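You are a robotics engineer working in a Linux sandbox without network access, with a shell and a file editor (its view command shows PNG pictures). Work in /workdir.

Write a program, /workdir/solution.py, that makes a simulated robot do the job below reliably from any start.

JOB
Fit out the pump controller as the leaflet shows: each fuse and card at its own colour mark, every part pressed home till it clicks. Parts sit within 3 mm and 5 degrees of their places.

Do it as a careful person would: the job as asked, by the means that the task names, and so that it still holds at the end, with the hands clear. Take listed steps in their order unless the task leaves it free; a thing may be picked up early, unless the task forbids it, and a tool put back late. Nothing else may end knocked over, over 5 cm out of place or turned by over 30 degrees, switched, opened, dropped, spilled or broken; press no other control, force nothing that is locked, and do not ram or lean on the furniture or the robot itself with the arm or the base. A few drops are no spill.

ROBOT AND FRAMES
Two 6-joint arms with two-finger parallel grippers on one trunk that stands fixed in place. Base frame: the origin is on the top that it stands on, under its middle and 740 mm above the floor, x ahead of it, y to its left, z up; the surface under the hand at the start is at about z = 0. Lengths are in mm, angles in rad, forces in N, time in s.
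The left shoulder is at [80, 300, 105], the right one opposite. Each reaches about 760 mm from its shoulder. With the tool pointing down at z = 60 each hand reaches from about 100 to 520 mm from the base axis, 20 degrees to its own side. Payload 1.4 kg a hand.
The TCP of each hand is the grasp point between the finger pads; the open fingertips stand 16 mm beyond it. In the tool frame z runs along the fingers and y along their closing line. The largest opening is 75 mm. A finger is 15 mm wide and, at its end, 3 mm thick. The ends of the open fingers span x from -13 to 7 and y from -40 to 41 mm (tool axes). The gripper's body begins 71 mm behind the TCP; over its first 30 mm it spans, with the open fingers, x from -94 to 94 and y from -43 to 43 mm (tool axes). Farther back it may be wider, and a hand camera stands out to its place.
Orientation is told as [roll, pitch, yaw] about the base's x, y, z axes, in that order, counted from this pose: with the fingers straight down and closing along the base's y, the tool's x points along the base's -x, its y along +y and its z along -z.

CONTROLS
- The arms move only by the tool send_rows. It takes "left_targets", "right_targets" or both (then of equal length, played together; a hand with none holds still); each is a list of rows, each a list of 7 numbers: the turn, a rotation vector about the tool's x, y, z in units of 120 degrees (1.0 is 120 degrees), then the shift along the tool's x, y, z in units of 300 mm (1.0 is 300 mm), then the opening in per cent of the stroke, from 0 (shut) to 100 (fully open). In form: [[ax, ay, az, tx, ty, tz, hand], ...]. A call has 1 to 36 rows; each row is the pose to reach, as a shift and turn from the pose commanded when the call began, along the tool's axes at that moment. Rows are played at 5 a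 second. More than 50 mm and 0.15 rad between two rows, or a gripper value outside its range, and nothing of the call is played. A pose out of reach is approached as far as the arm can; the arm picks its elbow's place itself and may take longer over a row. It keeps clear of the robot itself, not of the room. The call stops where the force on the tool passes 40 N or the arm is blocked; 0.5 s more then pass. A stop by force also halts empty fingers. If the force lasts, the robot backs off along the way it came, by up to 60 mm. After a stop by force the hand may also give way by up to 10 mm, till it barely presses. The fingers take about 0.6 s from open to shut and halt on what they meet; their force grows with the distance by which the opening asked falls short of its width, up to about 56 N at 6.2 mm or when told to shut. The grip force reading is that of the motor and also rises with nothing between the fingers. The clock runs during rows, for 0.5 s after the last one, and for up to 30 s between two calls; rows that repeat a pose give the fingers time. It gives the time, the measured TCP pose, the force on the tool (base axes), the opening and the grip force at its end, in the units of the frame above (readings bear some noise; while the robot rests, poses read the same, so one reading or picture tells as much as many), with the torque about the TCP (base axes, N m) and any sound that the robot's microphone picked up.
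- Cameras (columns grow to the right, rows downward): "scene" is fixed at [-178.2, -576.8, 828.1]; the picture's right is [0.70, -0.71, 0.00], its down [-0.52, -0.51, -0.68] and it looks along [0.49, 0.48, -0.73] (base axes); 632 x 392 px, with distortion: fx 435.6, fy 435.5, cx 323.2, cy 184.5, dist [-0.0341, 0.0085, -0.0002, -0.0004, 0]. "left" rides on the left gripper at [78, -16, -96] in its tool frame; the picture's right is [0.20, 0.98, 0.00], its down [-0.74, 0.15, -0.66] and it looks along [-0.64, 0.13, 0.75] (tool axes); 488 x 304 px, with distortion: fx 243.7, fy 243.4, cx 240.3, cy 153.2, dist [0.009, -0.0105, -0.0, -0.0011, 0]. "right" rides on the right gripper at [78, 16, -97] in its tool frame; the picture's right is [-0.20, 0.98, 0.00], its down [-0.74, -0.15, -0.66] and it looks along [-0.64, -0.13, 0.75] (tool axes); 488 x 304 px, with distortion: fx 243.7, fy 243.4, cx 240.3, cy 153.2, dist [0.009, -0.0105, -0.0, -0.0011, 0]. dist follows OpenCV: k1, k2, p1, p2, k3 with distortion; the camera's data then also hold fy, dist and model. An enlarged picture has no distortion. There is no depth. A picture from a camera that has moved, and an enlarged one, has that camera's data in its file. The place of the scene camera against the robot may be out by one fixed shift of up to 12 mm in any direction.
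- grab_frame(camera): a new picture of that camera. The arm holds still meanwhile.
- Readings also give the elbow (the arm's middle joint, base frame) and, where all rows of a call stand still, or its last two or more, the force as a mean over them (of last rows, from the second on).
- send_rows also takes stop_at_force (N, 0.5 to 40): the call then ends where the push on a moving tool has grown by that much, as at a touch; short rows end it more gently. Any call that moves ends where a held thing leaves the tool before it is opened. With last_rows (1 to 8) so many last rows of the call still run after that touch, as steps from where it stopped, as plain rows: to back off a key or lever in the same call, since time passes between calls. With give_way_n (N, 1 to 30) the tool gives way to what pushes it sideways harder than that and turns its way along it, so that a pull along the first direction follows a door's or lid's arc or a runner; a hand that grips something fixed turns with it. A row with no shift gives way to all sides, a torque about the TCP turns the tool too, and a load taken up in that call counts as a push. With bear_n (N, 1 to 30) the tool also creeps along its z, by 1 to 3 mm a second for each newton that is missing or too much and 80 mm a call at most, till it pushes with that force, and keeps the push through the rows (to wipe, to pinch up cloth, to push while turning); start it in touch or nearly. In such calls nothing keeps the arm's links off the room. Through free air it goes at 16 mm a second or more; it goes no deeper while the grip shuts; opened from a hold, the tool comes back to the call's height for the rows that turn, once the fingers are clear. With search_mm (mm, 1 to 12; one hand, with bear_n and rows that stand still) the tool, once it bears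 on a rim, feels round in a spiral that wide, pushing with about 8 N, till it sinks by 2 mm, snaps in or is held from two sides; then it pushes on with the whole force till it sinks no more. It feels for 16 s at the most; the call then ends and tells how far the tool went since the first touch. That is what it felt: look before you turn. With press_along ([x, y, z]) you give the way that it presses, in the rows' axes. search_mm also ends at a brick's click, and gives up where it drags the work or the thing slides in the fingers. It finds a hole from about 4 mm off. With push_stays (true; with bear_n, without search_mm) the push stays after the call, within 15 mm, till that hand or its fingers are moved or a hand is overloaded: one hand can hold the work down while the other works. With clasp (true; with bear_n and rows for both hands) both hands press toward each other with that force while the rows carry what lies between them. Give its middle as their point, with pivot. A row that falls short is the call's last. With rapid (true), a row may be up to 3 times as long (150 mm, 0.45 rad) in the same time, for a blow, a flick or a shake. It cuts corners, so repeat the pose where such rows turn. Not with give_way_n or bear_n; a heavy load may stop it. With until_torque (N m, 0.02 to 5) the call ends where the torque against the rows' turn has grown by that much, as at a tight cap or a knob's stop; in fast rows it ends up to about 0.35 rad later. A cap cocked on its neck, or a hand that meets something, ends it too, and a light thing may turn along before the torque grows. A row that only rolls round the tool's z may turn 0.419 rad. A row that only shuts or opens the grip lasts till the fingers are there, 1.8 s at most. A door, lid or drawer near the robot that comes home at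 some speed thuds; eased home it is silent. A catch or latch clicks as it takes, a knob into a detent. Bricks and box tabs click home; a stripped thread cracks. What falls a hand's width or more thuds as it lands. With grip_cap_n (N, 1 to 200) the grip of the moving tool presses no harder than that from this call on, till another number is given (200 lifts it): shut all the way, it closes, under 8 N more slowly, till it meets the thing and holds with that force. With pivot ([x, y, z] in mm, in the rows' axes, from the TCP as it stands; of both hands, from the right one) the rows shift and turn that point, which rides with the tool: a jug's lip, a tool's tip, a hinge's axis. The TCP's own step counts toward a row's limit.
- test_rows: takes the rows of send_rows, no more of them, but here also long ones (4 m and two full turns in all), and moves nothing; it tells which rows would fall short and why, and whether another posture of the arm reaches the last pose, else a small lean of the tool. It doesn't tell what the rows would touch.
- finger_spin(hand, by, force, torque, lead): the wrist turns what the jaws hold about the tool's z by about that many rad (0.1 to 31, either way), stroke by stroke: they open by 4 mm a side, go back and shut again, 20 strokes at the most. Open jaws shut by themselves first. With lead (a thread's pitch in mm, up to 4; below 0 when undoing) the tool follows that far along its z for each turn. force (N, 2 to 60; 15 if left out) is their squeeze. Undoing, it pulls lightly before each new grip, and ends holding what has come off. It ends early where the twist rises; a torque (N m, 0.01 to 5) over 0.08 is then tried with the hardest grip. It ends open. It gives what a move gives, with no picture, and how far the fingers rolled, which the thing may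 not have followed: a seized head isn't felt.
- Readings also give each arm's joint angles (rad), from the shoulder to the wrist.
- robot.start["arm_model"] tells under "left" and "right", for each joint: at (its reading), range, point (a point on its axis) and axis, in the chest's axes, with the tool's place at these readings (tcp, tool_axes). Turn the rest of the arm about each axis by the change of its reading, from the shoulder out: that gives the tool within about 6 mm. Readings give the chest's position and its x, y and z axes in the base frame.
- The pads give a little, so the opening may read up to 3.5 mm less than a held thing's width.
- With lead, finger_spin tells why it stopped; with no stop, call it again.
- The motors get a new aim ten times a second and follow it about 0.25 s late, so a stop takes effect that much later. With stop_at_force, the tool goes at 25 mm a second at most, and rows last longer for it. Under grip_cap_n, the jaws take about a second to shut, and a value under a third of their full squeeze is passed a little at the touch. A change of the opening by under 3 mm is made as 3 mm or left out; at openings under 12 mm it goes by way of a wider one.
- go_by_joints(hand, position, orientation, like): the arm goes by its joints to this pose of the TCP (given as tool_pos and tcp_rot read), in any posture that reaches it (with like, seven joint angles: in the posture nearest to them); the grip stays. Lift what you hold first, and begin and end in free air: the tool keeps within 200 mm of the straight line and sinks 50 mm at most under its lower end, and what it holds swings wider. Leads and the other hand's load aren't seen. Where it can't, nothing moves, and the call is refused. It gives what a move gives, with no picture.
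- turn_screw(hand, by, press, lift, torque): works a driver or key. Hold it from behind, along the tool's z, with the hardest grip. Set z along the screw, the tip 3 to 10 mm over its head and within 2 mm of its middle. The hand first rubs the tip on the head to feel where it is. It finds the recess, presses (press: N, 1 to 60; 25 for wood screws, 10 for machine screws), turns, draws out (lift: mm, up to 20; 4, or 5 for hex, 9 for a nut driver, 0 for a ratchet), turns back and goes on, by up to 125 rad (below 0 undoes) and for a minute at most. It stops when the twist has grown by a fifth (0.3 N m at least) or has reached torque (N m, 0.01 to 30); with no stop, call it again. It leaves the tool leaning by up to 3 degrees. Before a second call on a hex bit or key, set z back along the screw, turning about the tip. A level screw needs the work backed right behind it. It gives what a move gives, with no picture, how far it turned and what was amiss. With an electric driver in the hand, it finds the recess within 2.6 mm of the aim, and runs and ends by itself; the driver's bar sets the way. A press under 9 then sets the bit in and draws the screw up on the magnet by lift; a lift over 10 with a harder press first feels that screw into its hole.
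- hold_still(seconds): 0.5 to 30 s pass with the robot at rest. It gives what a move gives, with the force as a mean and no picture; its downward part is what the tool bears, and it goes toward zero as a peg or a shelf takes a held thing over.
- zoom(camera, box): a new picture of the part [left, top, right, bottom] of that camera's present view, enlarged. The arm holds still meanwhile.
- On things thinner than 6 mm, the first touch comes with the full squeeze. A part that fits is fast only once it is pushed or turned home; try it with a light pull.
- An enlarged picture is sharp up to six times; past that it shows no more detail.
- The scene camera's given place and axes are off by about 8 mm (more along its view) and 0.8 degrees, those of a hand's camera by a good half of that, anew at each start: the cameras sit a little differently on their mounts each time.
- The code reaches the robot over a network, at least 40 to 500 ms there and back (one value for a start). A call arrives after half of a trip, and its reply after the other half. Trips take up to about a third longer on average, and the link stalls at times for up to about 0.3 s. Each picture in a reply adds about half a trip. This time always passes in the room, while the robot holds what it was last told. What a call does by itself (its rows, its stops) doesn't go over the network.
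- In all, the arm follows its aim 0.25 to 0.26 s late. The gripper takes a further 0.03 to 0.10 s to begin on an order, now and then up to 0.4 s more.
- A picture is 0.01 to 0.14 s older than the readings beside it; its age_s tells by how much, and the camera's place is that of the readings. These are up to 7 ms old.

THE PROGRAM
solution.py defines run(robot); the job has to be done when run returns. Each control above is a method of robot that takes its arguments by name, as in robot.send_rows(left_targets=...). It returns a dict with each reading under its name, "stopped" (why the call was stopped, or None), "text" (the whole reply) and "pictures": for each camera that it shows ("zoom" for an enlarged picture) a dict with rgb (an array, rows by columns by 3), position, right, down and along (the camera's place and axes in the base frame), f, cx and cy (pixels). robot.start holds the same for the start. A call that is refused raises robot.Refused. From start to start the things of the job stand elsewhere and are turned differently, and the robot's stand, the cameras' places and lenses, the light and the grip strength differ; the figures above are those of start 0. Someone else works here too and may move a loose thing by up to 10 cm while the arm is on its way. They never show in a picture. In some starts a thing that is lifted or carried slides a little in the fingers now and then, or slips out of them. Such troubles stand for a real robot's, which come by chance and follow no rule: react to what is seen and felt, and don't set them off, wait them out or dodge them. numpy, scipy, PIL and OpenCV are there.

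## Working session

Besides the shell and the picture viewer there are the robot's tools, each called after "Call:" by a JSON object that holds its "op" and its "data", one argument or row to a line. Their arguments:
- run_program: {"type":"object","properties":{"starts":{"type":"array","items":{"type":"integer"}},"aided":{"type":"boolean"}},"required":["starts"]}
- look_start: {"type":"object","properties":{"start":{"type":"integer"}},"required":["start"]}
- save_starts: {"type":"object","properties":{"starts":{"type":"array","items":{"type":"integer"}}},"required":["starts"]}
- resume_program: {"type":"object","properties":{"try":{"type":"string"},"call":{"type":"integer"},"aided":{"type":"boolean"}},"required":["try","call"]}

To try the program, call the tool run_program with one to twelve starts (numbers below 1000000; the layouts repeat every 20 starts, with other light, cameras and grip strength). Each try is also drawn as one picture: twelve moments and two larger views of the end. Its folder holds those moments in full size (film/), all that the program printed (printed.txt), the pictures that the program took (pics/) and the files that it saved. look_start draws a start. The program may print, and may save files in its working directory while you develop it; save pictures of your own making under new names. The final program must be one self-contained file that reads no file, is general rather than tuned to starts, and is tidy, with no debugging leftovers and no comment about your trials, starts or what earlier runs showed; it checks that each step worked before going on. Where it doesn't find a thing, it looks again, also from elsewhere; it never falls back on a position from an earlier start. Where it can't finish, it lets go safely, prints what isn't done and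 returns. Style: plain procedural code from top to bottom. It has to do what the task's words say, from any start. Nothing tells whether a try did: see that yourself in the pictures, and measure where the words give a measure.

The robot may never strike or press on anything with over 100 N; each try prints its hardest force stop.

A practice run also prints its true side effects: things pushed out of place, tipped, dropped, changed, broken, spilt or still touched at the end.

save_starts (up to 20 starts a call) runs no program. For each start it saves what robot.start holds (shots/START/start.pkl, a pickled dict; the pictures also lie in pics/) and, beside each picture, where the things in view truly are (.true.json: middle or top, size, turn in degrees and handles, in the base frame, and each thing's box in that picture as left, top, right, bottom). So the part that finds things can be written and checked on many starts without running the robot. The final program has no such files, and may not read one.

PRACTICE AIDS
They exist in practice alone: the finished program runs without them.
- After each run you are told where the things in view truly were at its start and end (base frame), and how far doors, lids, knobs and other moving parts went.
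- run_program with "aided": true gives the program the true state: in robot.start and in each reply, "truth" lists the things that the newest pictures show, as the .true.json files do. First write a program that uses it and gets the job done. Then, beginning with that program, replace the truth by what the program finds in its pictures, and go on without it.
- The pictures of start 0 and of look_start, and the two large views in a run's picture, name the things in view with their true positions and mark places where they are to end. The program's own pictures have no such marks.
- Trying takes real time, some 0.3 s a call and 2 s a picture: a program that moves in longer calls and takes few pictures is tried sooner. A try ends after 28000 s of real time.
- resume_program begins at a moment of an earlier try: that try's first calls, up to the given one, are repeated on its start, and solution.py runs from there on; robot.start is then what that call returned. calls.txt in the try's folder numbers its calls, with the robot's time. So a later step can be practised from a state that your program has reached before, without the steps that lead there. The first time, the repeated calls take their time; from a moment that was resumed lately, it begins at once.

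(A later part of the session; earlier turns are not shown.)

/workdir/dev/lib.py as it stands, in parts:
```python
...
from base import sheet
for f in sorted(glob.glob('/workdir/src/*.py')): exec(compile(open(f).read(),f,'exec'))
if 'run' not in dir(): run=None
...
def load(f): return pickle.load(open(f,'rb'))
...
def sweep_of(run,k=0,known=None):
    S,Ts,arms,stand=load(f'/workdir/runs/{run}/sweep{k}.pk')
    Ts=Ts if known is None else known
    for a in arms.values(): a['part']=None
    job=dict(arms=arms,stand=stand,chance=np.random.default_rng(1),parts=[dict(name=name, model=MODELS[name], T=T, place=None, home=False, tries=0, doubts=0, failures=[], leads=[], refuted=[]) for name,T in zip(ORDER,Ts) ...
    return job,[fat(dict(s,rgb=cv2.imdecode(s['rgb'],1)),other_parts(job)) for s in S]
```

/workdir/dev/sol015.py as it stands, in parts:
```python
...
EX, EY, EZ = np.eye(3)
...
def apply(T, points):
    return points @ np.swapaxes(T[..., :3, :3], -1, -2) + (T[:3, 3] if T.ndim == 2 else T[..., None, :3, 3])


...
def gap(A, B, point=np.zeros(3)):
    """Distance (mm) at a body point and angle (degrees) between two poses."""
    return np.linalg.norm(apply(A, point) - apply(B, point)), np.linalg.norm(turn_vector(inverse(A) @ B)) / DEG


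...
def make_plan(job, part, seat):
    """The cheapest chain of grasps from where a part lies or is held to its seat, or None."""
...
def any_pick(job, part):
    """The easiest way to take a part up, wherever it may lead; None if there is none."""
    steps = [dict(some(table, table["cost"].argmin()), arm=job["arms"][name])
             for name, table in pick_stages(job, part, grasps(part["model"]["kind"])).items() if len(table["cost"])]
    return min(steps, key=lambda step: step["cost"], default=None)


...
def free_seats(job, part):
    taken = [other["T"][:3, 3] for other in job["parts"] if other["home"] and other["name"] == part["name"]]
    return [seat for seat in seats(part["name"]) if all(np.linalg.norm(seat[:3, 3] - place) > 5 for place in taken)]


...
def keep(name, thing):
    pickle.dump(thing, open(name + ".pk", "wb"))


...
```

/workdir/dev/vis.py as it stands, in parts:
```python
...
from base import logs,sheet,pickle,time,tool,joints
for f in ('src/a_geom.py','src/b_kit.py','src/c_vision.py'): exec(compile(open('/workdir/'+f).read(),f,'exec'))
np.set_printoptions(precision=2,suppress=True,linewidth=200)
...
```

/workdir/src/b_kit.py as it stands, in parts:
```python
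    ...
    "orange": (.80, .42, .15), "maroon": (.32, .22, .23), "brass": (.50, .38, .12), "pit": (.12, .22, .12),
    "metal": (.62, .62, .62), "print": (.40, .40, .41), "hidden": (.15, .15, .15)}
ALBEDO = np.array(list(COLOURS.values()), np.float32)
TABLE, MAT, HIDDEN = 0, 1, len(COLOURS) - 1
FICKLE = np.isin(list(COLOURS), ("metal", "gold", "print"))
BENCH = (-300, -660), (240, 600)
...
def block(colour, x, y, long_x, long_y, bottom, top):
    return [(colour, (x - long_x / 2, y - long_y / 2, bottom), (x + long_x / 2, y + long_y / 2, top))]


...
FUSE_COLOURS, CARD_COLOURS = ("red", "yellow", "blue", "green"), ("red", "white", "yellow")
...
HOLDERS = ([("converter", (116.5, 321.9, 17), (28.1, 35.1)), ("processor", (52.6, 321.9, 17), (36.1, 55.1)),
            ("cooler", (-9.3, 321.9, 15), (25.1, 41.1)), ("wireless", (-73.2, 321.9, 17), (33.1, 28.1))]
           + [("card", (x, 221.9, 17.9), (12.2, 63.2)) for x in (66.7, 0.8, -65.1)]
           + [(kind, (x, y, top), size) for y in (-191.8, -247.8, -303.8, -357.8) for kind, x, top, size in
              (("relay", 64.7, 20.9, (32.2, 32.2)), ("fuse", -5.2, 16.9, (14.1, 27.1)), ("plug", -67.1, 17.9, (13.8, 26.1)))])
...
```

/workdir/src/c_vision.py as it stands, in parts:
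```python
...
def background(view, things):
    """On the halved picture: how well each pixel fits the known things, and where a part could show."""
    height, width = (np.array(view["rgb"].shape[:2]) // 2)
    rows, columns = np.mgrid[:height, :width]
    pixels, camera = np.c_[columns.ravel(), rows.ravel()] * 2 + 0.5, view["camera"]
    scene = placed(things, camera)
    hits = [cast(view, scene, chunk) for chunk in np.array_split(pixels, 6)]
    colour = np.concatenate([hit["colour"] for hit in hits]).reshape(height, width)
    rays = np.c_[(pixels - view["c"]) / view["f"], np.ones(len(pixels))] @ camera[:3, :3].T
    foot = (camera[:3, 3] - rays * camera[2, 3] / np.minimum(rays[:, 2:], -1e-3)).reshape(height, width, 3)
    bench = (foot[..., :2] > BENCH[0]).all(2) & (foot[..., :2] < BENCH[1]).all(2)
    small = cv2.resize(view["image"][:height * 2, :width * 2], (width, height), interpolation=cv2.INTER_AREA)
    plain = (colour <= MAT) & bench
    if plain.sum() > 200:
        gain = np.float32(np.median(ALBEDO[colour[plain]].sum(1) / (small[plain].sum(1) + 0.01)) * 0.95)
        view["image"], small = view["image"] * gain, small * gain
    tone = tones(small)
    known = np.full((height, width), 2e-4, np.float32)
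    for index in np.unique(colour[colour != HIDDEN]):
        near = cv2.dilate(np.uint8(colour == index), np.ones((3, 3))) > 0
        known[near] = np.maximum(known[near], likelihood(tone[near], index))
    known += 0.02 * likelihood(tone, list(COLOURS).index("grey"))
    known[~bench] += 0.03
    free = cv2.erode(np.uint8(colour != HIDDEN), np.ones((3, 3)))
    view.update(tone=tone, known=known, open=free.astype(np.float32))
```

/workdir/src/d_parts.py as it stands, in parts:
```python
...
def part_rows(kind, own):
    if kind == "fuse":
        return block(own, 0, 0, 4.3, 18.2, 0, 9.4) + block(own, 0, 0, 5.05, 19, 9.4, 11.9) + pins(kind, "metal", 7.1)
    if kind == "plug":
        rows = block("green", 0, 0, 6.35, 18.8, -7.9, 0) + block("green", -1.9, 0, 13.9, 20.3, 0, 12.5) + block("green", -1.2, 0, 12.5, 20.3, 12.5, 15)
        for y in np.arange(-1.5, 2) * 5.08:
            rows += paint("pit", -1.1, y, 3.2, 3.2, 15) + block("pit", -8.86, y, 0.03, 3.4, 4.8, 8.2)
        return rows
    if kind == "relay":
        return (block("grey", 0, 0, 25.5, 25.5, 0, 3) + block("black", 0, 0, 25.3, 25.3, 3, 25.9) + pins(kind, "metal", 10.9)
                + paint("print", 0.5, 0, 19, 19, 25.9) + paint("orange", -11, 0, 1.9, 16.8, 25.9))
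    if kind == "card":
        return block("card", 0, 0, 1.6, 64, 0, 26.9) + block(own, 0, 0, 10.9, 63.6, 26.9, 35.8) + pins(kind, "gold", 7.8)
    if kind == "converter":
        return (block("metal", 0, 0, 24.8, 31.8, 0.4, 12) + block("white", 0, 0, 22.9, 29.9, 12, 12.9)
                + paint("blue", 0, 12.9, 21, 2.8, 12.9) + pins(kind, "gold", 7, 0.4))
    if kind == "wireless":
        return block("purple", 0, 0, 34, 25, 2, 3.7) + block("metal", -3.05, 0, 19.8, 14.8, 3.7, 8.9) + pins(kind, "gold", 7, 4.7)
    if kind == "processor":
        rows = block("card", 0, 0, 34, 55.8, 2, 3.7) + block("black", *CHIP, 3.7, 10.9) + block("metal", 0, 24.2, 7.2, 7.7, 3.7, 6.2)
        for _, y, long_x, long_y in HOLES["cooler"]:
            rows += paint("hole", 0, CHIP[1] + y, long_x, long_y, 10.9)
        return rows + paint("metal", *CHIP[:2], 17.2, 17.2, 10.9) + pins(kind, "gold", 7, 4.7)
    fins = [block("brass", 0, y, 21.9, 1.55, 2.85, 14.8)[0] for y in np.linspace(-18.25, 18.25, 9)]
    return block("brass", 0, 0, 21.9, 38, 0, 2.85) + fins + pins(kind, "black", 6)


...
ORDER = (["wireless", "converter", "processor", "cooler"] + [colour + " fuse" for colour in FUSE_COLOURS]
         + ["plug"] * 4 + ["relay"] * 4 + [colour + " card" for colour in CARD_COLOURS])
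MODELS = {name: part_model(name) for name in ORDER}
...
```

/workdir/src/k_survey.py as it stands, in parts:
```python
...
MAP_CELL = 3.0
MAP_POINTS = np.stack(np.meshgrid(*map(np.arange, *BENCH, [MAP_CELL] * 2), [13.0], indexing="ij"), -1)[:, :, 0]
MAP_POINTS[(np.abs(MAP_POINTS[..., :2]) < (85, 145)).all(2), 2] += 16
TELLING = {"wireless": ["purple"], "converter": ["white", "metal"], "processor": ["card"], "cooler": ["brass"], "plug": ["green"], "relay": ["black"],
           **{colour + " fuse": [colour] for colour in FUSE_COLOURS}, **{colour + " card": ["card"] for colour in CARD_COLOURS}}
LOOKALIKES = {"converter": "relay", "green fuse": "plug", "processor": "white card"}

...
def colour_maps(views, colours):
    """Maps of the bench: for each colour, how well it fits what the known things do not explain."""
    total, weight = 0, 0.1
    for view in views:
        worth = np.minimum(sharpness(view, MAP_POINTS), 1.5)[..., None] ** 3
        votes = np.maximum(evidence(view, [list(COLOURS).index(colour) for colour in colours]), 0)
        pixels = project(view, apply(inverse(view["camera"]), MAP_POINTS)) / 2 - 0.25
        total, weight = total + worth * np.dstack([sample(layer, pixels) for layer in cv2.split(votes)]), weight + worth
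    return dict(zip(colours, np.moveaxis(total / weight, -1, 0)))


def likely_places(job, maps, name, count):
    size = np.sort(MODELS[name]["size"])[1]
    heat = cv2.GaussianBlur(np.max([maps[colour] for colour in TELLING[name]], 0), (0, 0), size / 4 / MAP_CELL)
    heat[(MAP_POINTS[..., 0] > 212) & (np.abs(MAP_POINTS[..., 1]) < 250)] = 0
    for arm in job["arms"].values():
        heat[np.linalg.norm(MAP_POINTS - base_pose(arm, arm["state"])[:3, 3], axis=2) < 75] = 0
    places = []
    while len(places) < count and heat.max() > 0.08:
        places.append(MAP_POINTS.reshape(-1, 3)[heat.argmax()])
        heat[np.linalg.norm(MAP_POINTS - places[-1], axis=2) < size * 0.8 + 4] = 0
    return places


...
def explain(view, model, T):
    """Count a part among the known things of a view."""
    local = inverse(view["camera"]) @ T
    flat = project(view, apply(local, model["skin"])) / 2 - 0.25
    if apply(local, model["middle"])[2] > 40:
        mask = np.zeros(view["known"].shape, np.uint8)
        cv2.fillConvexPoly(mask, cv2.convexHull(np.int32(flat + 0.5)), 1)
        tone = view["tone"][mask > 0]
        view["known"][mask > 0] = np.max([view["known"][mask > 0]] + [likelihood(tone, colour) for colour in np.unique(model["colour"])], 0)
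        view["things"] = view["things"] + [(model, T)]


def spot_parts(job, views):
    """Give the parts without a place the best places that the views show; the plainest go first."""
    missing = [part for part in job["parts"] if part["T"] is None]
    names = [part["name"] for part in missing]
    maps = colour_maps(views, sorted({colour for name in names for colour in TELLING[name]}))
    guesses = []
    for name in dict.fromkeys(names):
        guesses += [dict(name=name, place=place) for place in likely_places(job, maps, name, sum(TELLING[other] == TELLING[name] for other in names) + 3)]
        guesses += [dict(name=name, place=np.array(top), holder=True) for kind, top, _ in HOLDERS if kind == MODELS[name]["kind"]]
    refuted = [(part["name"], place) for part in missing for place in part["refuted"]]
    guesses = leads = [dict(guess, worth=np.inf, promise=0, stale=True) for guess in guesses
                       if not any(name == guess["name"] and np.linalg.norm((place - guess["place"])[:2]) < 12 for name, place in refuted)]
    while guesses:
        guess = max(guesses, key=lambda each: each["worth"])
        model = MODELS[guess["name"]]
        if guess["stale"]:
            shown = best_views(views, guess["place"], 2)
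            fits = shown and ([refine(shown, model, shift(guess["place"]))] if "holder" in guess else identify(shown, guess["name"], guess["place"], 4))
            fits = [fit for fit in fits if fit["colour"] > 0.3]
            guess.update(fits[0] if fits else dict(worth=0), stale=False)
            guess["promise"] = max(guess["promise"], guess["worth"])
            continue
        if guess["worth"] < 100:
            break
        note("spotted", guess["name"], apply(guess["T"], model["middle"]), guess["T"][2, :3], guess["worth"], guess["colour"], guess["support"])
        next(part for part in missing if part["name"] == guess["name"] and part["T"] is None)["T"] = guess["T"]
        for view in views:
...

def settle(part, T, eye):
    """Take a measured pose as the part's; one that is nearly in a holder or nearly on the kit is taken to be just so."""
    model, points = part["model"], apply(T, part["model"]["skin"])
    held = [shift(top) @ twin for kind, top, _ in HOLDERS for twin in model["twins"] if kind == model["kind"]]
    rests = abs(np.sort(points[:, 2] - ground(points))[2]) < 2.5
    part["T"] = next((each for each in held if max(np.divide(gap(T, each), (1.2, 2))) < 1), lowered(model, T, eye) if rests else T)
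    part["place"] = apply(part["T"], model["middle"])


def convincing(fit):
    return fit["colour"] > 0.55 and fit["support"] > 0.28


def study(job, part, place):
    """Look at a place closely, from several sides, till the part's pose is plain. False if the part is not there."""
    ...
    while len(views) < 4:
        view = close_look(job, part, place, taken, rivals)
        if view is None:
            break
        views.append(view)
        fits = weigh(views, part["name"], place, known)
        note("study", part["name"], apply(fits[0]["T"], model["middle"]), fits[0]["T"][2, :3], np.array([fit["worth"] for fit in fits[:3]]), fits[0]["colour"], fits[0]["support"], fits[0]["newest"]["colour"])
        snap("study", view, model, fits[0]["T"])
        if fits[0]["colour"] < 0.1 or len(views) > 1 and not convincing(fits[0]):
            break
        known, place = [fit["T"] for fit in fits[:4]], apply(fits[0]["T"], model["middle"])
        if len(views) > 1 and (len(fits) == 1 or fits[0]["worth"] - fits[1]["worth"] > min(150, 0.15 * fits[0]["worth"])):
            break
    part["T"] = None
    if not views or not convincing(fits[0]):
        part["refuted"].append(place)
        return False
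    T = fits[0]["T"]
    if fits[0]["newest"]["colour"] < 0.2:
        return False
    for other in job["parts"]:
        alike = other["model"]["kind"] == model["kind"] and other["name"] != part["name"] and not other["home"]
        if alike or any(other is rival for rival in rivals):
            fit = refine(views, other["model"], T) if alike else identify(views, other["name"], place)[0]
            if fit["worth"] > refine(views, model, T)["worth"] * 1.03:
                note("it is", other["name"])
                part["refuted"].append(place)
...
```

View /workdir/v/s.png

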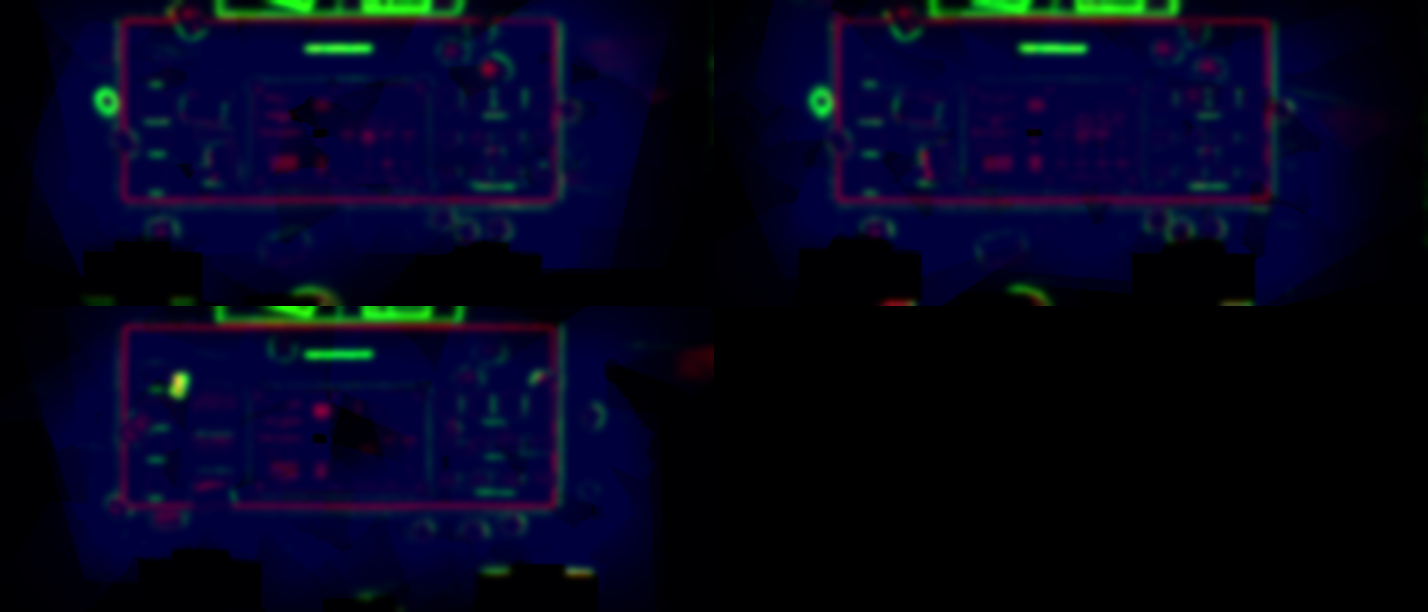

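```bash
cd /workdir; cp -r src dev/src_bak2; python - <<'E'
import re
def sub(f,a,b,n=1):
    s=open('/workdir/src/'+f).read(); assert s.count(a)>=1,(f,a); open('/workdir/src/'+f,'w').write(s.replace(a,b) if n==0 else s.replace(a,b,n))
sub('b_kit.py','"metal": (.62, .62, .62), "print"','"metal": (.62, .62, .62), "label": (.72, .72, .71), "print"')
sub('b_kit.py','("metal", "gold", "print")','("metal", "gold", "label", "print")')
sub('d_parts.py','block("white", 0, 0, 22.9','block("label", 0, 0, 22.9')
sub('c_vision.py','''    view.update(tone=tone, known=known, open=free.astype(np.float32))''','''    bare = sum(cv2.erode(np.uint8(colour == index), np.ones((5, 5))) for index in (TABLE, MAT))
    busy = np.clip(cv2.morphologyEx(tone[..., 2], cv2.MORPH_GRADIENT, np.ones((3, 3))) * 7 - 1.2, 0, 3) * bare
    view.update(tone=tone, known=known, busy=busy, open=free.astype(np.float32))''')
sub('c_vision.py','"""On the halved picture: how well each pixel fits the known things, and where a part could show."""','"""On the halved picture: how well each pixel fits the known things, where bare ground has edges, and where a part could show."""')
s=open('/workdir/src/k_survey.py').read()
a=s.index('TELLING = '); b=s.index('LOOKALIKES')
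s=s[:a]+'''TELLING = {"wireless": "purple", "converter": "metal", "processor": "card", "cooler": "brass", "plug": "green", "relay": "black",
           **{colour + " fuse": colour for colour in FUSE_COLOURS}, **{colour + " card": "card" for colour in CARD_COLOURS}}
'''+s[b:]
s=s.replace('''"""Maps of the bench: for each colour, how well it fits what the known things do not explain."""''','''"""Maps of the bench: for each colour, how well it fits what the known things do not explain; and where edges are unexplained."""''')
s=s.replace('''for layer in cv2.split(votes)]), weight + worth
    return dict(zip(colours, np.moveaxis''','''for layer in (*cv2.split(votes), view["busy"])]), weight + worth
    return dict(zip(colours + ["edges"], np.moveaxis''')
s=s.replace('''def likely_places(job, maps, name, count):
    size = np.sort(MODELS[name]["size"])[1]
    heat = cv2.GaussianBlur(np.max([maps[colour] for colour in TELLING[name]], 0), (0, 0), size / 4 / MAP_CELL)
    heat[(MAP_POINTS[..., 0] > 212) & (np.abs(MAP_POINTS[..., 1]) < 250)] = 0''','''def likely_places(job, layer, name, count):
    size = np.sort(MODELS[name]["size"])[1]
    bench = ((MAP_POINTS[..., 0] < 210) | (np.abs(MAP_POINTS[..., 1]) > 250)) & (MAP_POINTS[..., 0] > -262)
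    heat = cv2.GaussianBlur(layer * bench, (0, 0), size / 3 / MAP_CELL)''')
s=s.replace('''        view["things"] = view["things"] + [(model, T)]
''','''        view["busy"][cv2.dilate(mask, np.ones((7, 7))) > 0] = 0
        view["things"] = view["things"] + [(model, T)]
''')
a=s.index('def spot_parts'); b=s.index('    refuted = [(part["name"]')
s=s[:a]+'''def spot_some(job, views, missing, by_edges):
    """Give these parts the best places that the views show; the plainest go first."""
    names = [part["name"] for part in missing]
    maps = colour_maps(views, sorted({TELLING[name] for name in names}))
    guesses = []
    for name in dict.fromkeys(names):
        places = likely_places(job, maps["edges"], name, len(names) + 4) if by_edges else []
        places += likely_places(job, maps[TELLING[name]], name, sum(TELLING[other] == TELLING[name] for other in names) + 3 - by_edges)
        guesses += [dict(name=name, place=place) for place in places]
        guesses += [dict(name=name, place=np.array(top), holder=True) for kind, top, _ in HOLDERS if kind == MODELS[name]["kind"]]
'''+s[b:]
s=s.replace('''fits = [fit for fit in fits if fit["colour"] > 0.3]''','''fits = [fit for fit in fits if fit["colour"] > 0.3 or convincing(fit)]''')
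s=s.replace('''def settle(part''','''def spot_parts(job, views):
    """Find the parts that have no place. The converter is as grey as the bench, so it is sought among what the others leave."""
    for last in (False, True):
        missing = [part for part in job["parts"] if part["T"] is None and (last or part["name"] != "converter")]
        if missing and views:
            spot_some(job, views, missing, last)


def settle(part''')
s=s.replace('''def convincing(fit):
    return fit["colour"] > 0.55 and fit["support"] > 0.28


''','')
s=s.replace('''def spot_some(''','''def convincing(fit):
    return fit["colour"] > 0.55 and fit["support"] > 0.28 or fit["colour"] > -0.35 and fit["support"] > 0.46


def spot_some(''')
s=s.replace('''if fits[0]["colour"] < 0.1 or len(views)''','''if fits[0]["colour"] < 0.1 and fits[0]["support"] < 0.36 or len(views)''')
s=s.replace('''if fits[0]["newest"]["colour"] < 0.2:''','''if fits[0]["newest"]["colour"] < 0.2 and fits[0]["newest"]["support"] < 0.4:''')
open('/workdir/src/k_survey.py','w').write(s)
E
cd dev; cat >> lib.py <<'E'
def sub(f,a,b,n=1):
    s=open('/workdir/src/'+f).read(); assert s.count(a)>=1,(f,a); open('/workdir/src/'+f,'w').write(s.replace(a,b,n))
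E
cat > ed.py <<'E'
def sub(f,a,b,n=1):
    s=open('/workdir/src/'+f).read(); assert s.count(a)>=1,(f,a); open('/workdir/src/'+f,'w').write(s.replace(a,b,n))
def swap(f,name,new):
    import re
    s=open('/workdir/src/'+f).read(); m=re.search(r'(?ms)^def '+name+r'\(.*?(?=^\S|\Z)',s); assert m,name
    open('/workdir/src/'+f,'w').write(s[:m.start()]+new.strip('\n')+('\n\n\n' if m.end()<len(s) and new.strip() else '\n' if new.strip() else '')+s[m.end():])
E
cat > ts.py <<'E'
from lib import *
ims=[]
_n=note
def note(*a):
    if 'converter' in a: _n(*a)
for run in sys.argv[2:]:
    job,V=sweep_of(run); t=time.time(); spot_parts(job,V); lay=load(f'../runs/{run}/lay.pk')
    print(run,'cpu %.0f'%(time.time()-t),'missing',[p['name'] for p in job['parts'] if p['T'] is None],'new',[(p['name'],apply(p['T'],p['model']['middle'])) for p in job['parts'] if p['T'] is not None and not any(T is not None and n==p['name'] and gap(T,p['T'],p['model']['middle'])[0]<4 for n,T in zip(ORDER,lay))], 'leads',job['parts'][1]['leads'][:3])
    pickle.dump([p['T'] for p in job['parts']],open(f'../runs/{run}/lay2.pk','wb'))
E
python ts.py a 015_start{37,20,22,24} > a.txt & python ts.py b 015_start{26,31,28,32} > b.txt; wait; cat a.txt b.txt | cut -c1-330
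```

```text
   0    0.0 p0 spotted yellow card [ 47.68 240.09  17.1 ] [ 0.98  0.01 -0.18] 11308.04 2.11 0.62
   0    0.0 p0 spotted red card [-48.88 204.95  19.29] [ 0.99  0.15 -0.05] 10916.69 1.95 0.66
   0    0.0 p0 spotted white card [-204.26   90.78    4.07] [ 0.99 -0.01  0.15] 10303.94 1.90 0.71
   0    0.0 p0 spotted processor [203.88 263.57  18.  ] [0.   0.02 1.  ] 6850.59 1.75 0.61
   0    0.0 p0 spotted relay [ 179.81 -249.94   18.77] [ 0.02 -1.   -0.  ] 6075.66 2.77 0.66
   0    0.0 p0 spotted relay [ 116.77 -278.96   20.59] [-0.02 -1.   -0.02] 5868.39 2.14 0.69
   0    0.0 p0 spotted relay [  64.71 -248.     27.81] [ 0.01 -0.03  1.  ] 5780.83 1.93 0.53
   0    0.0 p0 spotted cooler [-13.5  375.05  21.56] [-0.04 -0.27  0.96] 4277.57 1.86 0.50
   0    0.0 p0 spotted relay [ 147.81 -203.5    19.58] [ 0.03 -1.   -0.  ] 4130.44 2.59 0.61
   0    0.0 p0 spotted wireless [-169.25  312.32    8.55] [-0.04 -0.02  1.  ] 2647.15 0.50 0.59
   0    0.0 p0 spotted plug [-166.04 -281.96    7.04] [ 1.   -0.02  0.01] 2388.01 2.64 0.40
   0    0.0 p0 spotted plug [  44.89 -403.87    6.61] [ 1.    0.   -0.03] 1964.81 2.60 0.40
   0    0.0 p0 spotted plug [-150.48 -184.23    7.92] [ 1.    0.01 -0.08] 1840.25 2.63 0.31
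   0    0.0 p0 spotted plug [-173.1  -225.48   11.7 ] [ 0.86  0.3  -0.41] 1668.70 2.37 0.28
   0    0.0 p0 spotted blue fuse [ -35.87 -423.5     4.29] [-1.   -0.04  0.02] 1505.87 0.96 0.60
   0    0.0 p0 spotted red fuse [ -36.79 -276.76   10.68] [-0.99 -0.05 -0.09] 1398.30 1.44 0.61
   0    0.0 p0 spotted yellow fuse [  -5.03 -191.92   19.58] [ 0. -0.  1.] 1029.65 0.86 0.58
   0    0.0 p0 spotted green fuse [  -5.11 -247.58   20.16] [-0.02 -0.03  1.  ] 839.32 1.05 0.60
   0    0.0 p0 spotted converter [ 59.97 408.54  10.94] [ 0.34 -0.17 -0.93] 938.16 0.42 0.54
015_start37 cpu 24 missing [] new [('converter', array([ 59.97, 408.54,  10.94])), ('cooler', array([-13.5 , 375.05,  21.56]))] leads [array([ 72., 417.,  13.]), array([-48.,  93.,  29.]), array([ 45., 405.,  13.])]
   0    0.0 p0 spotted white card [-210.4   102.74    3.04] [-0.99  0.    0.11] 12037.20 1.88 0.69
   0    0.0 p0 spotted red card [-46.7  213.05  17.83] [ 0.92 -0.08  0.38] 10311.00 2.52 0.63
   0    0.0 p0 spotted processor [147.95 246.95  16.75] [-0.02  0.03  1.  ] 10037.54 2.43 0.55
   0    0.0 p0 spotted relay [ 137.2  -240.91   21.32] [-0.02 -1.    0.  ] 5738.23 1.96 0.58
   0    0.0 p0 spotted yellow card [ 66.55 221.97  31.85] [ 0.01 -0.01  1.  ] 5342.75 1.77 0.61
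   0    0.0 p0 spotted relay [131.98   6.77  19.06] [-0.01 -1.   -0.03] 5279.80 2.60 0.62
   0    0.0 p0 spotted cooler [-66.37 370.35  18.8 ] [ 0.06 -0.01  1.  ] 4356.06 1.79 0.51
   0    0.0 p0 spotted relay [  65.75 -357.67   27.16] [-0.    0.02  1.  ] 3784.75 1.60 0.60
   0    0.0 p0 spotted plug [ -91.22 -339.43   15.17] [ 1.    0.02 -0.03] 2491.53 2.57 0.53
   0    0.0 p0 spotted wireless [-138.79  388.73   12.34] [-0.01 -0.01  1.  ] 2471.14 0.67 0.58
   0    0.0 p0 spotted relay [  37.3  -225.02   26.67] [-0.04  0.05 -1.  ] 2454.64 1.97 0.39
   0    0.0 p0 spotted plug [-137.98 -388.68    7.75] [ 1.   -0.02 -0.03] 2259.04 2.76 0.37
   0    0.0 p0 spotted plug [-157.63 -155.96    7.49] [1.   0.04 0.05] 2089.62 2.73 0.27
   0    0.0 p0 spotted yellow fuse [  -2.08 -222.39   10.63] [-1.    0.02 -0.02] 1991.60 2.32 0.60
   0    0.0 p0 spotted blue fuse [   9.9  -448.61    2.45] [ 0.99 -0.08  0.08] 1986.73 1.94 0.66
   0    0.0 p0 spotted green fuse [ -99.31 -251.2    10.96] [ 1.    0.02 -0.06] 1935.07 2.45 0.69
   0    0.0 p0 spotted plug [ -97.75 -428.67    7.92] [ 0.99 -0.   -0.1 ] 1743.80 2.38 0.27
   0    0.0 p0 spotted red fuse [ -28.62 -300.8    10.65] [ 0.99 -0.01 -0.11] 1610.54 1.72 0.64
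   0    0.0 p0 spotted converter [ 83.57 355.96  18.21] [-0.01  0.    1.  ] 4870.98 1.95 0.64
015_start20 cpu 20 missing [] new [] leads [array([ 87., 354.,  13.]), array([ 87., 360.,  13.]), array([ 87., 336.,  13.])]
   0    0.0 p0 spotted white card [-124.22  180.81   11.53] [ 0.97 -0.   -0.23] 10969.58 1.74 0.63
   0    0.0 p0 spotted processor [111.19 297.87  19.84] [0.01 0.02 1.  ] 5915.27 1.49 0.52
   0    0.0 p0 spotted cooler [-217.32  309.39   10.27] [-0.03 -0.    1.  ] 5639.62 2.42 0.50
   0    0.0 p0 spotted yellow card [ 66.38 222.15  32.19] [ 0.02 -0.01  1.  ] 5480.72 1.89 0.62
   0    0.0 p0 spotted relay [ 114.06 -225.07   20.43] [-0.02 -1.   -0.04] 5477.51 2.65 0.64
   0    0.0 p0 spotted relay [160.2  -13.78  20.66] [ 0.04 -1.   -0.04] 5412.75 2.46 0.58
   0    0.0 p0 spotted relay [ 112.12 -300.03   27.23] [ 0.05 -0.04 -1.  ] 4108.12 2.48 0.43
   0    0.0 p0 spotted red card [  0.96 222.21  31.73] [0.   0.01 1.  ] 3917.29 1.89 0.52
   0    0.0 p0 spotted relay [ 153.51 -283.34   28.31] [-0.02  0.06 -1.  ] 3548.02 2.54 0.40
   0    0.0 p0 spotted wireless [-110.45  364.58   16.51] [-0.02  0.02  1.  ] 3379.15 1.33 0.49
   0    0.0 p0 spotted plug [-157.66 -209.59    7.56] [ 1.   -0.01 -0.04] 2431.01 2.81 0.44
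   0    0.0 p0 spotted yellow fuse [  24.31 -213.97   10.95] [ 0.98  0.17 -0.04] 2207.81 2.11 0.70
   0    0.0 p0 spotted red fuse [ -27.29 -299.86   10.89] [-1.    0.   -0.09] 2076.78 2.14 0.74
   0    0.0 p0 spotted green fuse [  21.93 -255.48   10.7 ] [-1.   -0.03 -0.09] 2045.72 2.45 0.60
   0    0.0 p0 spotted plug [ -91.12 -232.96   15.84] [1.   0.02 0.01] 1996.85 2.55 0.45
   0    0.0 p0 spotted plug [-148.45 -343.88    7.75] [ 1.   -0.    0.03] 1907.41 2.57 0.38
   0    0.0 p0 spotted plug [  44.78 -412.06   10.29] [ 0.97 -0.15 -0.2 ] 1823.09 2.60 0.40
   0    0.0 p0 spotted blue fuse [  13.47 -349.74   10.76] [-1.    0.01 -0.04] 1808.22 2.08 0.58
   0    0.0 p0 spotted converter [184.94 250.67  17.55] [ 0.01 -0.03  1.  ] 3983.44 1.66 0.55
015_start22 cpu 20 missing [] new [('converter', array([184.94, 250.67,  17.55]))] leads [array([177., 255.,  13.]), array([192., 252.,  13.]), array([189., 234.,  13.])]
   0    0.0 p0 spotted processor [136.32 249.4   17.64] [0.   0.03 1.  ] 10329.47 2.31 0.53
   0    0.0 p0 spotted yellow card [ 71.02 256.89  17.11] [ 0.97  0.09 -0.22] 9855.73 2.23 0.43
   0    0.0 p0 spotted white card [-266.87  126.84    6.86] [ 0.99 -0.02  0.17] 8472.26 1.46 0.57
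   0    0.0 p0 spotted red card [  0.77 222.14  31.81] [-0.01  0.    1.  ] 7633.83 2.04 0.58
   0    0.0 p0 spotted cooler [-196.39  334.11    9.71] [-0.17 -0.01  0.99] 7418.94 2.46 0.55
   0    0.0 p0 spotted relay [  93.98 -258.92   20.95] [-0.01 -1.   -0.02] 4812.61 2.05 0.63
   0    0.0 p0 spotted relay [ 173.1  -161.93   21.43] [ 1.   -0.02 -0.02] 4674.43 2.11 0.60
   0    0.0 p0 spotted relay [ 157.39 -262.52   19.52] [ 0.02 -1.   -0.01] 4491.30 2.43 0.62
   0    0.0 p0 spotted relay [  65.1  -303.42   30.28] [0.01 0.02 1.  ] 4133.93 1.82 0.45
   0    0.0 p0 spotted plug [  19.   -293.86   14.93] [ 1.    0.01 -0.02] 3114.19 2.47 0.56
   0    0.0 p0 spotted wireless [-36.56 304.27  16.41] [-0.05 -0.04  1.  ] 2460.85 1.34 0.41
   0    0.0 p0 spotted blue fuse [  22.02 -361.7    10.59] [ 1.   -0.04  0.05] 2439.46 2.19 0.60
   0    0.0 p0 spotted plug [  61.18 -405.94    6.97] [ 1.    0.01 -0.02] 2259.55 2.80 0.43
   0    0.0 p0 spotted plug [ -77.24 -440.2     8.55] [ 1.    0.01 -0.02] 2193.67 2.81 0.41
   0    0.0 p0 spotted red fuse [ -21.89 -335.23   11.34] [-0.98  0.04 -0.18] 2094.01 1.96 0.72
   0    0.0 p0 spotted plug [-121.16 -146.85   15.42] [ 1.    0.02 -0.05] 1932.27 2.72 0.31
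   0    0.0 p0 spotted green fuse [ -46.62 -252.93   12.01] [-0.98 -0.14 -0.15] 1180.89 1.17 0.50
   0    0.0 p0 spotted yellow fuse [ 92.57 268.91  17.64] [-0.11  0.14 -0.98] 126.61 0.22 0.47
   0    0.0 p0 spotted converter [ 38.64 365.07  19.32] [-0.05 -0.03  1.  ] 3038.90 1.70 0.68
015_start24 cpu 21 missing [] new [('yellow fuse', array([ 92.57, 268.91,  17.64]))] leads [array([ 27., 363.,  13.]), array([ 51., 366.,  13.]), array([ 36., 369.,  13.])]
   0    0.0 p0 spotted white card [-97.26 225.51  11.78] [0.99 0.01 0.14] 9421.69 1.75 0.62
   0    0.0 p0 spotted relay [ 157.37 -265.94   19.83] [ 1.    0.   -0.01] 6393.13 2.43 0.60
   0    0.0 p0 spotted yellow card [ 66.95 222.28  31.15] [-0.03 -0.    1.  ] 6061.19 2.45 0.47
   0    0.0 p0 spotted processor [ 21.48 360.07  18.98] [-0.02  0.09  1.  ] 5925.64 1.53 0.51
   0    0.0 p0 spotted relay [169.6   99.29  19.43] [ 0.   -1.   -0.01] 5610.63 2.48 0.57
   0    0.0 p0 spotted relay [ 102.35 -362.14   21.25] [-0.03 -1.   -0.02] 5381.10 1.97 0.57
   0    0.0 p0 spotted relay [ 110.24 -224.13   20.41] [-0.01 -1.   -0.01] 5375.76 2.54 0.62
   0    0.0 p0 spotted red card [  1.08 221.69  32.41] [0.01 0.01 1.  ] 3732.15 1.86 0.47
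   0    0.0 p0 spotted plug [-159.96 -237.13    7.07] [ 1.    0.01 -0.02] 2596.23 2.63 0.46
   0    0.0 p0 spotted cooler [-136.95  303.69   12.44] [ 1.    0.01 -0.02] 2526.97 0.72 0.51
   0    0.0 p0 spotted wireless [-119.08  390.71   10.76] [0.04 0.34 0.94] 2362.05 0.53 0.55
   0    0.0 p0 spotted plug [-162.08 -147.79    7.5 ] [ 1.   -0.01 -0.01] 2136.70 2.74 0.54
   0    0.0 p0 spotted plug [  45.91 -445.6     8.49] [ 0.97  0.1  -0.24] 1833.51 2.51 0.27
   0    0.0 p0 spotted blue fuse [ -88.31 -442.48    3.04] [-1.   -0.04  0.03] 1821.28 1.78 0.63
   0    0.0 p0 spotted red fuse [  16.86 -282.78   10.93] [-1.   -0.05 -0.06] 1769.62 1.91 0.70
   0    0.0 p0 spotted green fuse [ -17.84 -225.91   10.81] [ 0.99 -0.03 -0.12] 1665.93 2.04 0.64
   0    0.0 p0 spotted yellow fuse [  21.47 -198.29   11.45] [ 1.   -0.07 -0.03] 1526.19 1.53 0.64
   0    0.0 p0 spotted plug [-149.6  -306.59    7.71] [ 0.95 -0.09  0.31] 1496.67 2.51 0.14
   0    0.0 p0 spotted converter [ 98.59 283.51  21.01] [-1.    0.04  0.04] 2569.24 1.87 0.57
015_start26 cpu 24 missing [] new [('converter', array([ 98.59, 283.51,  21.01])), ('relay', array([ 102.35, -362.14,   21.25]))] leads [array([102., 282.,  13.]), array([105., 279.,  13.]), array([54., 30., 29.])]
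   0    0.0 p0 spotted yellow card [ 96.5  226.47  14.06] [-0.99 -0.03  0.14] 9584.87 1.62 0.69
   0    0.0 p0 spotted red card [-26.19 296.91  17.59] [ 0.99 -0.   -0.14] 8907.65 1.55 0.70
   0    0.0 p0 spotted white card [-133.31  267.9     8.82] [0.92 0.02 0.38] 8104.41 2.02 0.72
   0    0.0 p0 spotted processor [ 92.83 395.1   15.15] [-0.01  0.34  0.94] 5947.29 1.10 0.54
   0    0.0 p0 spotted relay [ 103.82 -230.28   21.38] [-0.02 -1.   -0.01] 5701.12 1.77 0.63
   0    0.0 p0 spotted relay [ 158.09 -171.77   20.43] [ 0.01 -1.   -0.03] 5284.62 2.52 0.65
   0    0.0 p0 spotted relay [  64.62 -357.53   27.85] [ 0.03 -0.02  1.  ] 4918.79 1.67 0.47
   0    0.0 p0 spotted cooler [-95.01 386.58  14.77] [0.37 0.37 0.85] 4657.54 2.26 0.49
   0    0.0 p0 spotted relay [ 164.97 -271.01   23.03] [-0.01 -1.   -0.  ] 4364.54 2.34 0.64
   0    0.0 p0 spotted plug [ -95.6  -401.55    8.23] [ 1.   -0.02 -0.06] 3920.08 2.86 0.38
   0    0.0 p0 spotted wireless [-37.   372.76  16.24] [0.01 0.01 1.  ] 3262.20 1.59 0.57
   0    0.0 p0 spotted plug [ -27.16 -180.34   14.64] [ 1.   -0.02  0.03] 2600.71 2.67 0.50
   0    0.0 p0 spotted plug [-153.18 -340.41    8.15] [ 1.   -0.02  0.02] 2537.84 2.81 0.37
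   0    0.0 p0 spotted red fuse [ -28.13 -337.74   10.79] [ 1.   -0.03 -0.04] 2065.95 1.96 0.66
   0    0.0 p0 spotted green fuse [ -81.76 -272.13   11.3 ] [ 0.99 -0.08  0.06] 2039.45 2.55 0.65
   0    0.0 p0 spotted plug [ -40.84 -420.47    7.15] [ 0.99  0.14 -0.  ] 2019.62 2.41 0.39
   0    0.0 p0 spotted yellow fuse [   7.51 -219.03   11.87] [0.96 0.25 0.15] 1842.78 1.81 0.71
   0    0.0 p0 spotted blue fuse [  29.37 -426.21    4.77] [1.   0.02 0.  ] 1820.50 1.02 0.64
   0    0.0 p0 spotted converter [ 33.27 394.38  17.58] [-0.83 -0.18  0.53] 931.36 0.34 0.38
015_start31 cpu 19 missing [] new [('converter', array([ 33.27, 394.38,  17.58]))] leads [array([ 36., 408.,  13.]), array([ 33., 399.,  13.]), array([-51., 105.,  29.])]
   0    0.0 p0 spotted white card [-137.61  179.03    8.5 ] [0.98 0.15 0.16] 10346.41 2.08 0.66
   0    0.0 p0 spotted red card [ -3.27 270.64  17.01] [ 0.99  0.01 -0.12] 10010.00 2.29 0.66
   0    0.0 p0 spotted processor [152.19 260.21  17.25] [0.   0.01 1.  ] 9221.88 2.49 0.60
   0    0.0 p0 spotted relay [ 121.82 -228.27   21.9 ] [-0.02 -1.   -0.01] 6550.00 2.48 0.67
   0    0.0 p0 spotted relay [ 113.51 -277.89   20.69] [ 0.01 -1.   -0.01] 6129.36 2.62 0.63
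   0    0.0 p0 spotted relay [125.6  -21.11  21.37] [-0.04 -1.   -0.01] 5477.78 2.72 0.69
   0    0.0 p0 spotted cooler [ -9.09 321.96  19.28] [ 0.02 -0.01  1.  ] 5373.95 1.63 0.68
   0    0.0 p0 spotted yellow card [ 66.26 222.3   32.79] [-0.02  0.03  1.  ] 3695.68 2.40 0.49
   0    0.0 p0 spotted relay [  65.15 -247.66   27.82] [0.01 0.03 1.  ] 3554.45 1.43 0.57
   0    0.0 p0 spotted wireless [-125.95  338.26   13.43] [ 0.01 -0.42  0.91] 2882.34 1.07 0.59
   0    0.0 p0 spotted plug [-157.82 -255.63    6.88] [1.   0.   0.02] 2678.15 2.79 0.46
   0    0.0 p0 spotted plug [-155.81 -307.68    7.67] [ 1.   -0.02 -0.04] 2613.04 2.72 0.42
   0    0.0 p0 spotted plug [ -29.   -188.     15.18] [ 1.    0.01 -0.03] 2302.49 2.62 0.45
   0    0.0 p0 spotted green fuse [ -95.   -313.16   11.03] [-1.   -0.01 -0.03] 2203.76 2.46 0.68
   0    0.0 p0 spotted red fuse [  12.86 -360.78   11.21] [-1.    0.04  0.04] 2026.29 2.35 0.61
   0    0.0 p0 spotted plug [-152.1  -353.01    8.01] [ 1.   -0.04  0.03] 1911.97 2.76 0.31
   0    0.0 p0 spotted blue fuse [  49.16 -453.31    2.8 ] [-1.    0.06 -0.01] 1563.15 1.82 0.63
   0    0.0 p0 spotted yellow fuse [  15.22 -193.87   11.31] [ 0.99  0.08 -0.07] 1485.79 1.51 0.61
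   0    0.0 p0 spotted converter [148.58 312.94  18.13] [0.02 0.   1.  ] 4069.99 2.09 0.67
015_start28 cpu 21 missing [] new [] leads [array([153., 309.,  13.]), array([156., 315.,  13.]), array([153., 291.,  13.])]
   0    0.0 p0 spotted yellow card [130.89 252.83  10.54] [0.99 0.02 0.14] 14331.16 2.65 0.71
   0    0.0 p0 spotted red card [-21.65 200.8   21.65] [ 0.98 -0.05  0.2 ] 11307.69 2.54 0.66
   0    0.0 p0 spotted white card [-33.6  240.49  13.02] [ 0.99 -0.    0.11] 7059.23 1.60 0.75
   0    0.0 p0 spotted processor [ 36.66 377.09  18.23] [0.   0.07 1.  ] 6792.13 1.59 0.58
   0    0.0 p0 spotted relay [ 105.88 -262.79   20.48] [-0.01 -1.   -0.01] 6328.96 2.14 0.58
   0    0.0 p0 spotted relay [ 125.99 -193.28   19.06] [ 0.01 -1.    0.  ] 5768.31 2.42 0.57
   0    0.0 p0 spotted relay [ 172.73 -262.98   20.7 ] [-0.   -1.   -0.01] 5376.97 2.62 0.62
   0    0.0 p0 spotted cooler [-127.28  404.01   11.56] [-1.   -0.    0.01] 5112.11 1.59 0.62
   0    0.0 p0 spotted relay [  65.   -357.82   27.93] [ 0.   -0.04  1.  ] 3011.81 1.50 0.52
   0    0.0 p0 spotted wireless [-26.27 382.12  16.48] [-0.02 -0.    1.  ] 2891.79 0.97 0.55
   0    0.0 p0 spotted plug [-142.99 -334.44    7.  ] [ 1.   -0.   -0.02] 2429.26 2.80 0.45
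   0    0.0 p0 spotted plug [  51.08 -413.45    6.42] [ 1.   -0.02  0.05] 2376.30 2.87 0.48
   0    0.0 p0 spotted plug [-137.1  -111.      7.19] [0.77 0.   0.64] 2066.46 2.84 0.46
   0    0.0 p0 spotted red fuse [  19.07 -286.13   11.73] [ 0.99 -0.07 -0.13] 2012.23 1.97 0.74
   0    0.0 p0 spotted blue fuse [ -70.74 -408.22    3.  ] [ 1.    0.07 -0.05] 1741.86 1.45 0.61
   0    0.0 p0 spotted green fuse [  16.99 -236.25   10.49] [-1.   -0.04 -0.03] 1487.14 2.02 0.54
   0    0.0 p0 spotted plug [   6.82 -445.12    7.47] [ 1.    0.02 -0.02] 1374.78 2.24 0.24
   0    0.0 p0 spotted yellow fuse [  -5.18 -191.     19.38] [ 0.04 -0.01  1.  ] 344.18 0.59 0.33
   0    0.0 p0 spotted converter [161.32 374.66  18.71] [0.01 0.02 1.  ] 3469.49 1.48 0.65
015_start32 cpu 21 missing [] new [('converter', array([161.32, 374.66,  18.71]))] leads [array([165., 363.,  13.]), array([168., 372.,  13.]), array([156., 393.,  13.])]
```

```bash
cd /workdir/dev; cat >> lib.py <<'E'
def quiet(keep=lambda a:False):
    old=globals()['note']
    globals()['note']=lambda *a: old(*a) if keep(a) else None
E
sed -i 's/^_n=note/quiet()/; /^def note/d; /if .converter. in a/d' ts.py
cat > tp.py <<'E'
from lib import *
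quiet()
for run in sys.argv[1:]:
    lay=load(f'../runs/{run}/lay2.pk'); S,Ts,arms,stand=load(f'/workdir/runs/{run}/sweep0.pk')
    for a in arms.values(): a['part']=None
    job=dict(arms=arms,stand=stand,chance=np.random.default_rng(1),parts=[dict(name=name, model=MODELS[name], T=T, place=None, home=False, tries=0, doubts=0, failures=[], leads=[], refuted=[]) for name,T in zip(ORDER,lay)])
    for p in job['parts']: settle(p,p['T'],apply(p['T'],p['model']['middle'])+200*EZ)
    out=[]; t=time.time()
    for p in job['parts']:
        seat=free_seats(job,p)[0]; plan=make_plan(job,p,seat) or make_plan(job,p,seat)
        out.append(p['name'][:4]+':'+('%s%d/%.1f/r%d'%(plan[0]['arm']['name'][0],len(plan),plan[0]['firm'],plan[0]['room']) if plan else 'NONE(%d,%d)%s'%(*p['place'][:2],'+' if any_pick(job,p) else '')))
        p.update(T=seat,home=True)
    print(run[-2:],' '.join(out),'%.0fs'%(time.time()-t),flush=True)
E
python - <<'E'
from lib import *
T=load('../runs/015_start24/lay.pk')[5]; print(T)
E
python tp.py 015_start{37,20,22,24} > a.txt & python tp.py 015_start{26,31,28,32} > b.txt; wait; cat a.txt b.txt
```

```text
None
37 wire:NONE(-169,312) conv:l2/1.0/r5 proc:l1/0.6/r5 cool:l1/1.0/r5 red :r2/0.4/r5 yell:r1/0.9/r5 blue:r2/0.3/r5 gree:r1/0.9/r5 plug:NONE(-166,-281) plug:r2/0.4/r3 plug:r2/1.0/r5 plug:r3/0.3/r5 rela:r2/0.9/r5 rela:r2/0.9/r5 rela:r1/0.9/r5 rela:r3/0.9/r5 red :l2/0.9/r2 whit:r2/0.5/r5 yell:l2/0.9/r5 12s
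20 wire:l3/0.7/r5 conv:l1/0.9/r5 proc:l3/0.7/r5 cool:l1/1.0/r5 red :r2/0.4/r2 yell:r2/0.3/r0 blue:r3/0.4/r5 gree:r2/0.3/r2 plug:r2/1.0/r2 plug:r2/0.9/r4 plug:r3/1.0/r5 plug:r3/0.9/r5 rela:r2/1.0/r5 rela:l2/0.9/r5 rela:r1/1.0/r5 rela:r3/0.9/r5 red :l2/0.9/r5 whit:l2/0.9/r5 yell:l1/1.0/r5 10s
22 wire:l1/0.7/r5 conv:l1/1.0/r5 proc:l1/0.7/r5 cool:l1/1.0/r5 red :r2/0.3/r0 yell:r2/0.3/r4 blue:NONE(13,-349) gree:r2/0.5/r4 plug:r2/1.0/r5 plug:r2/1.0/r5 plug:r2/0.9/r5 plug:r2/0.6/r5 rela:r2/1.0/r5 rela:l2/1.0/r5 rela:r2/1.0/r5 rela:r2/1.0/r5 red :l1/1.0/r5 whit:NONE(-124,180) yell:l1/0.9/r5 10s
24 wire:r1/0.7/r5 conv:r1/0.9/r5 proc:r1/0.7/r5 cool:r1/1.0/r5 red :r3/0.3/r5 yell:l2/0.3/r0 blue:r3/0.3/r1 gree:NONE(-46,-252) plug:r3/0.8/r3 plug:r3/0.9/r3 plug:r3/0.9/r5 plug:r3/0.9/r5 rela:r3/0.9/r5 rela:r3/0.9/r5 rela:r3/0.9/r5 rela:r1/1.0/r5 red :r1/1.0/r5 whit:l2/0.5/r5 yell:l2/0.8/r4 10s
26 wire:l1/0.7/r5 conv:l2/1.0/r5 proc:l1/0.7/r5 cool:l2/0.6/r5 red :r2/0.3/r5 yell:r2/0.5/r1 blue:r2/0.4/r5 gree:NONE(-17,-225) plug:r2/0.6/r5 plug:l2/1.0/r5 plug:r2/1.0/r5 plug:r2/0.6/r4 rela:r2/1.0/r5 rela:l2/0.9/r5 rela:r2/0.9/r5 rela:r2/0.9/r5 red :l1/1.0/r5 whit:l3/0.5/r5 yell:l1/0.9/r5 12s
31 wire:l1/0.4/r5 conv:l1/0.9/r5 proc:l3/0.9/r5 cool:l1/1.0/r5 red :r2/0.3/r4 yell:NONE(7,-219)+ blue:r2/0.5/r5 gree:r3/0.4/r2 plug:r2/1.0/r5 plug:r2/0.4/r5 plug:r2/0.9/r5 plug:r2/1.0/r5 rela:r2/1.0/r5 rela:r3/0.9/r5 rela:r1/1.0/r5 rela:r3/0.9/r5 red :l2/0.9/r3 whit:l2/0.9/r5 yell:l2/0.9/r5 10s
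28 wire:l3/0.3/r5 conv:l1/0.9/r5 proc:l1/0.6/r5 cool:l1/1.0/r5 red :r2/0.3/r5 yell:r2/0.3/r0 blue:r3/0.4/r5 gree:r2/0.3/r5 plug:NONE(-157,-255) plug:r2/0.7/r4 plug:r2/0.6/r5 plug:r2/0.5/r5 rela:r2/0.9/r5 rela:r2/1.0/r5 rela:l2/1.0/r5 rela:r1/1.0/r5 red :l2/0.9/r5 whit:l2/0.9/r5 yell:l1/0.9/r5 9s
32 wire:l1/0.4/r5 conv:l1/1.0/r5 proc:l1/0.6/r5 cool:l2/1.0/r5 red :r2/0.5/r5 yell:r1/0.9/r5 blue:r3/0.4/r5 gree:r2/0.5/r5 plug:r2/0.9/r2 plug:r2/0.6/r5 plug:r3/0.9/r5 plug:r2/0.6/r5 rela:r2/1.0/r5 rela:r2/1.0/r5 rela:r2/0.9/r5 rela:r1/1.0/r5 red :l2/0.9/r5 whit:l2/0.9/r5 yell:l2/0.9/r5 8s
```

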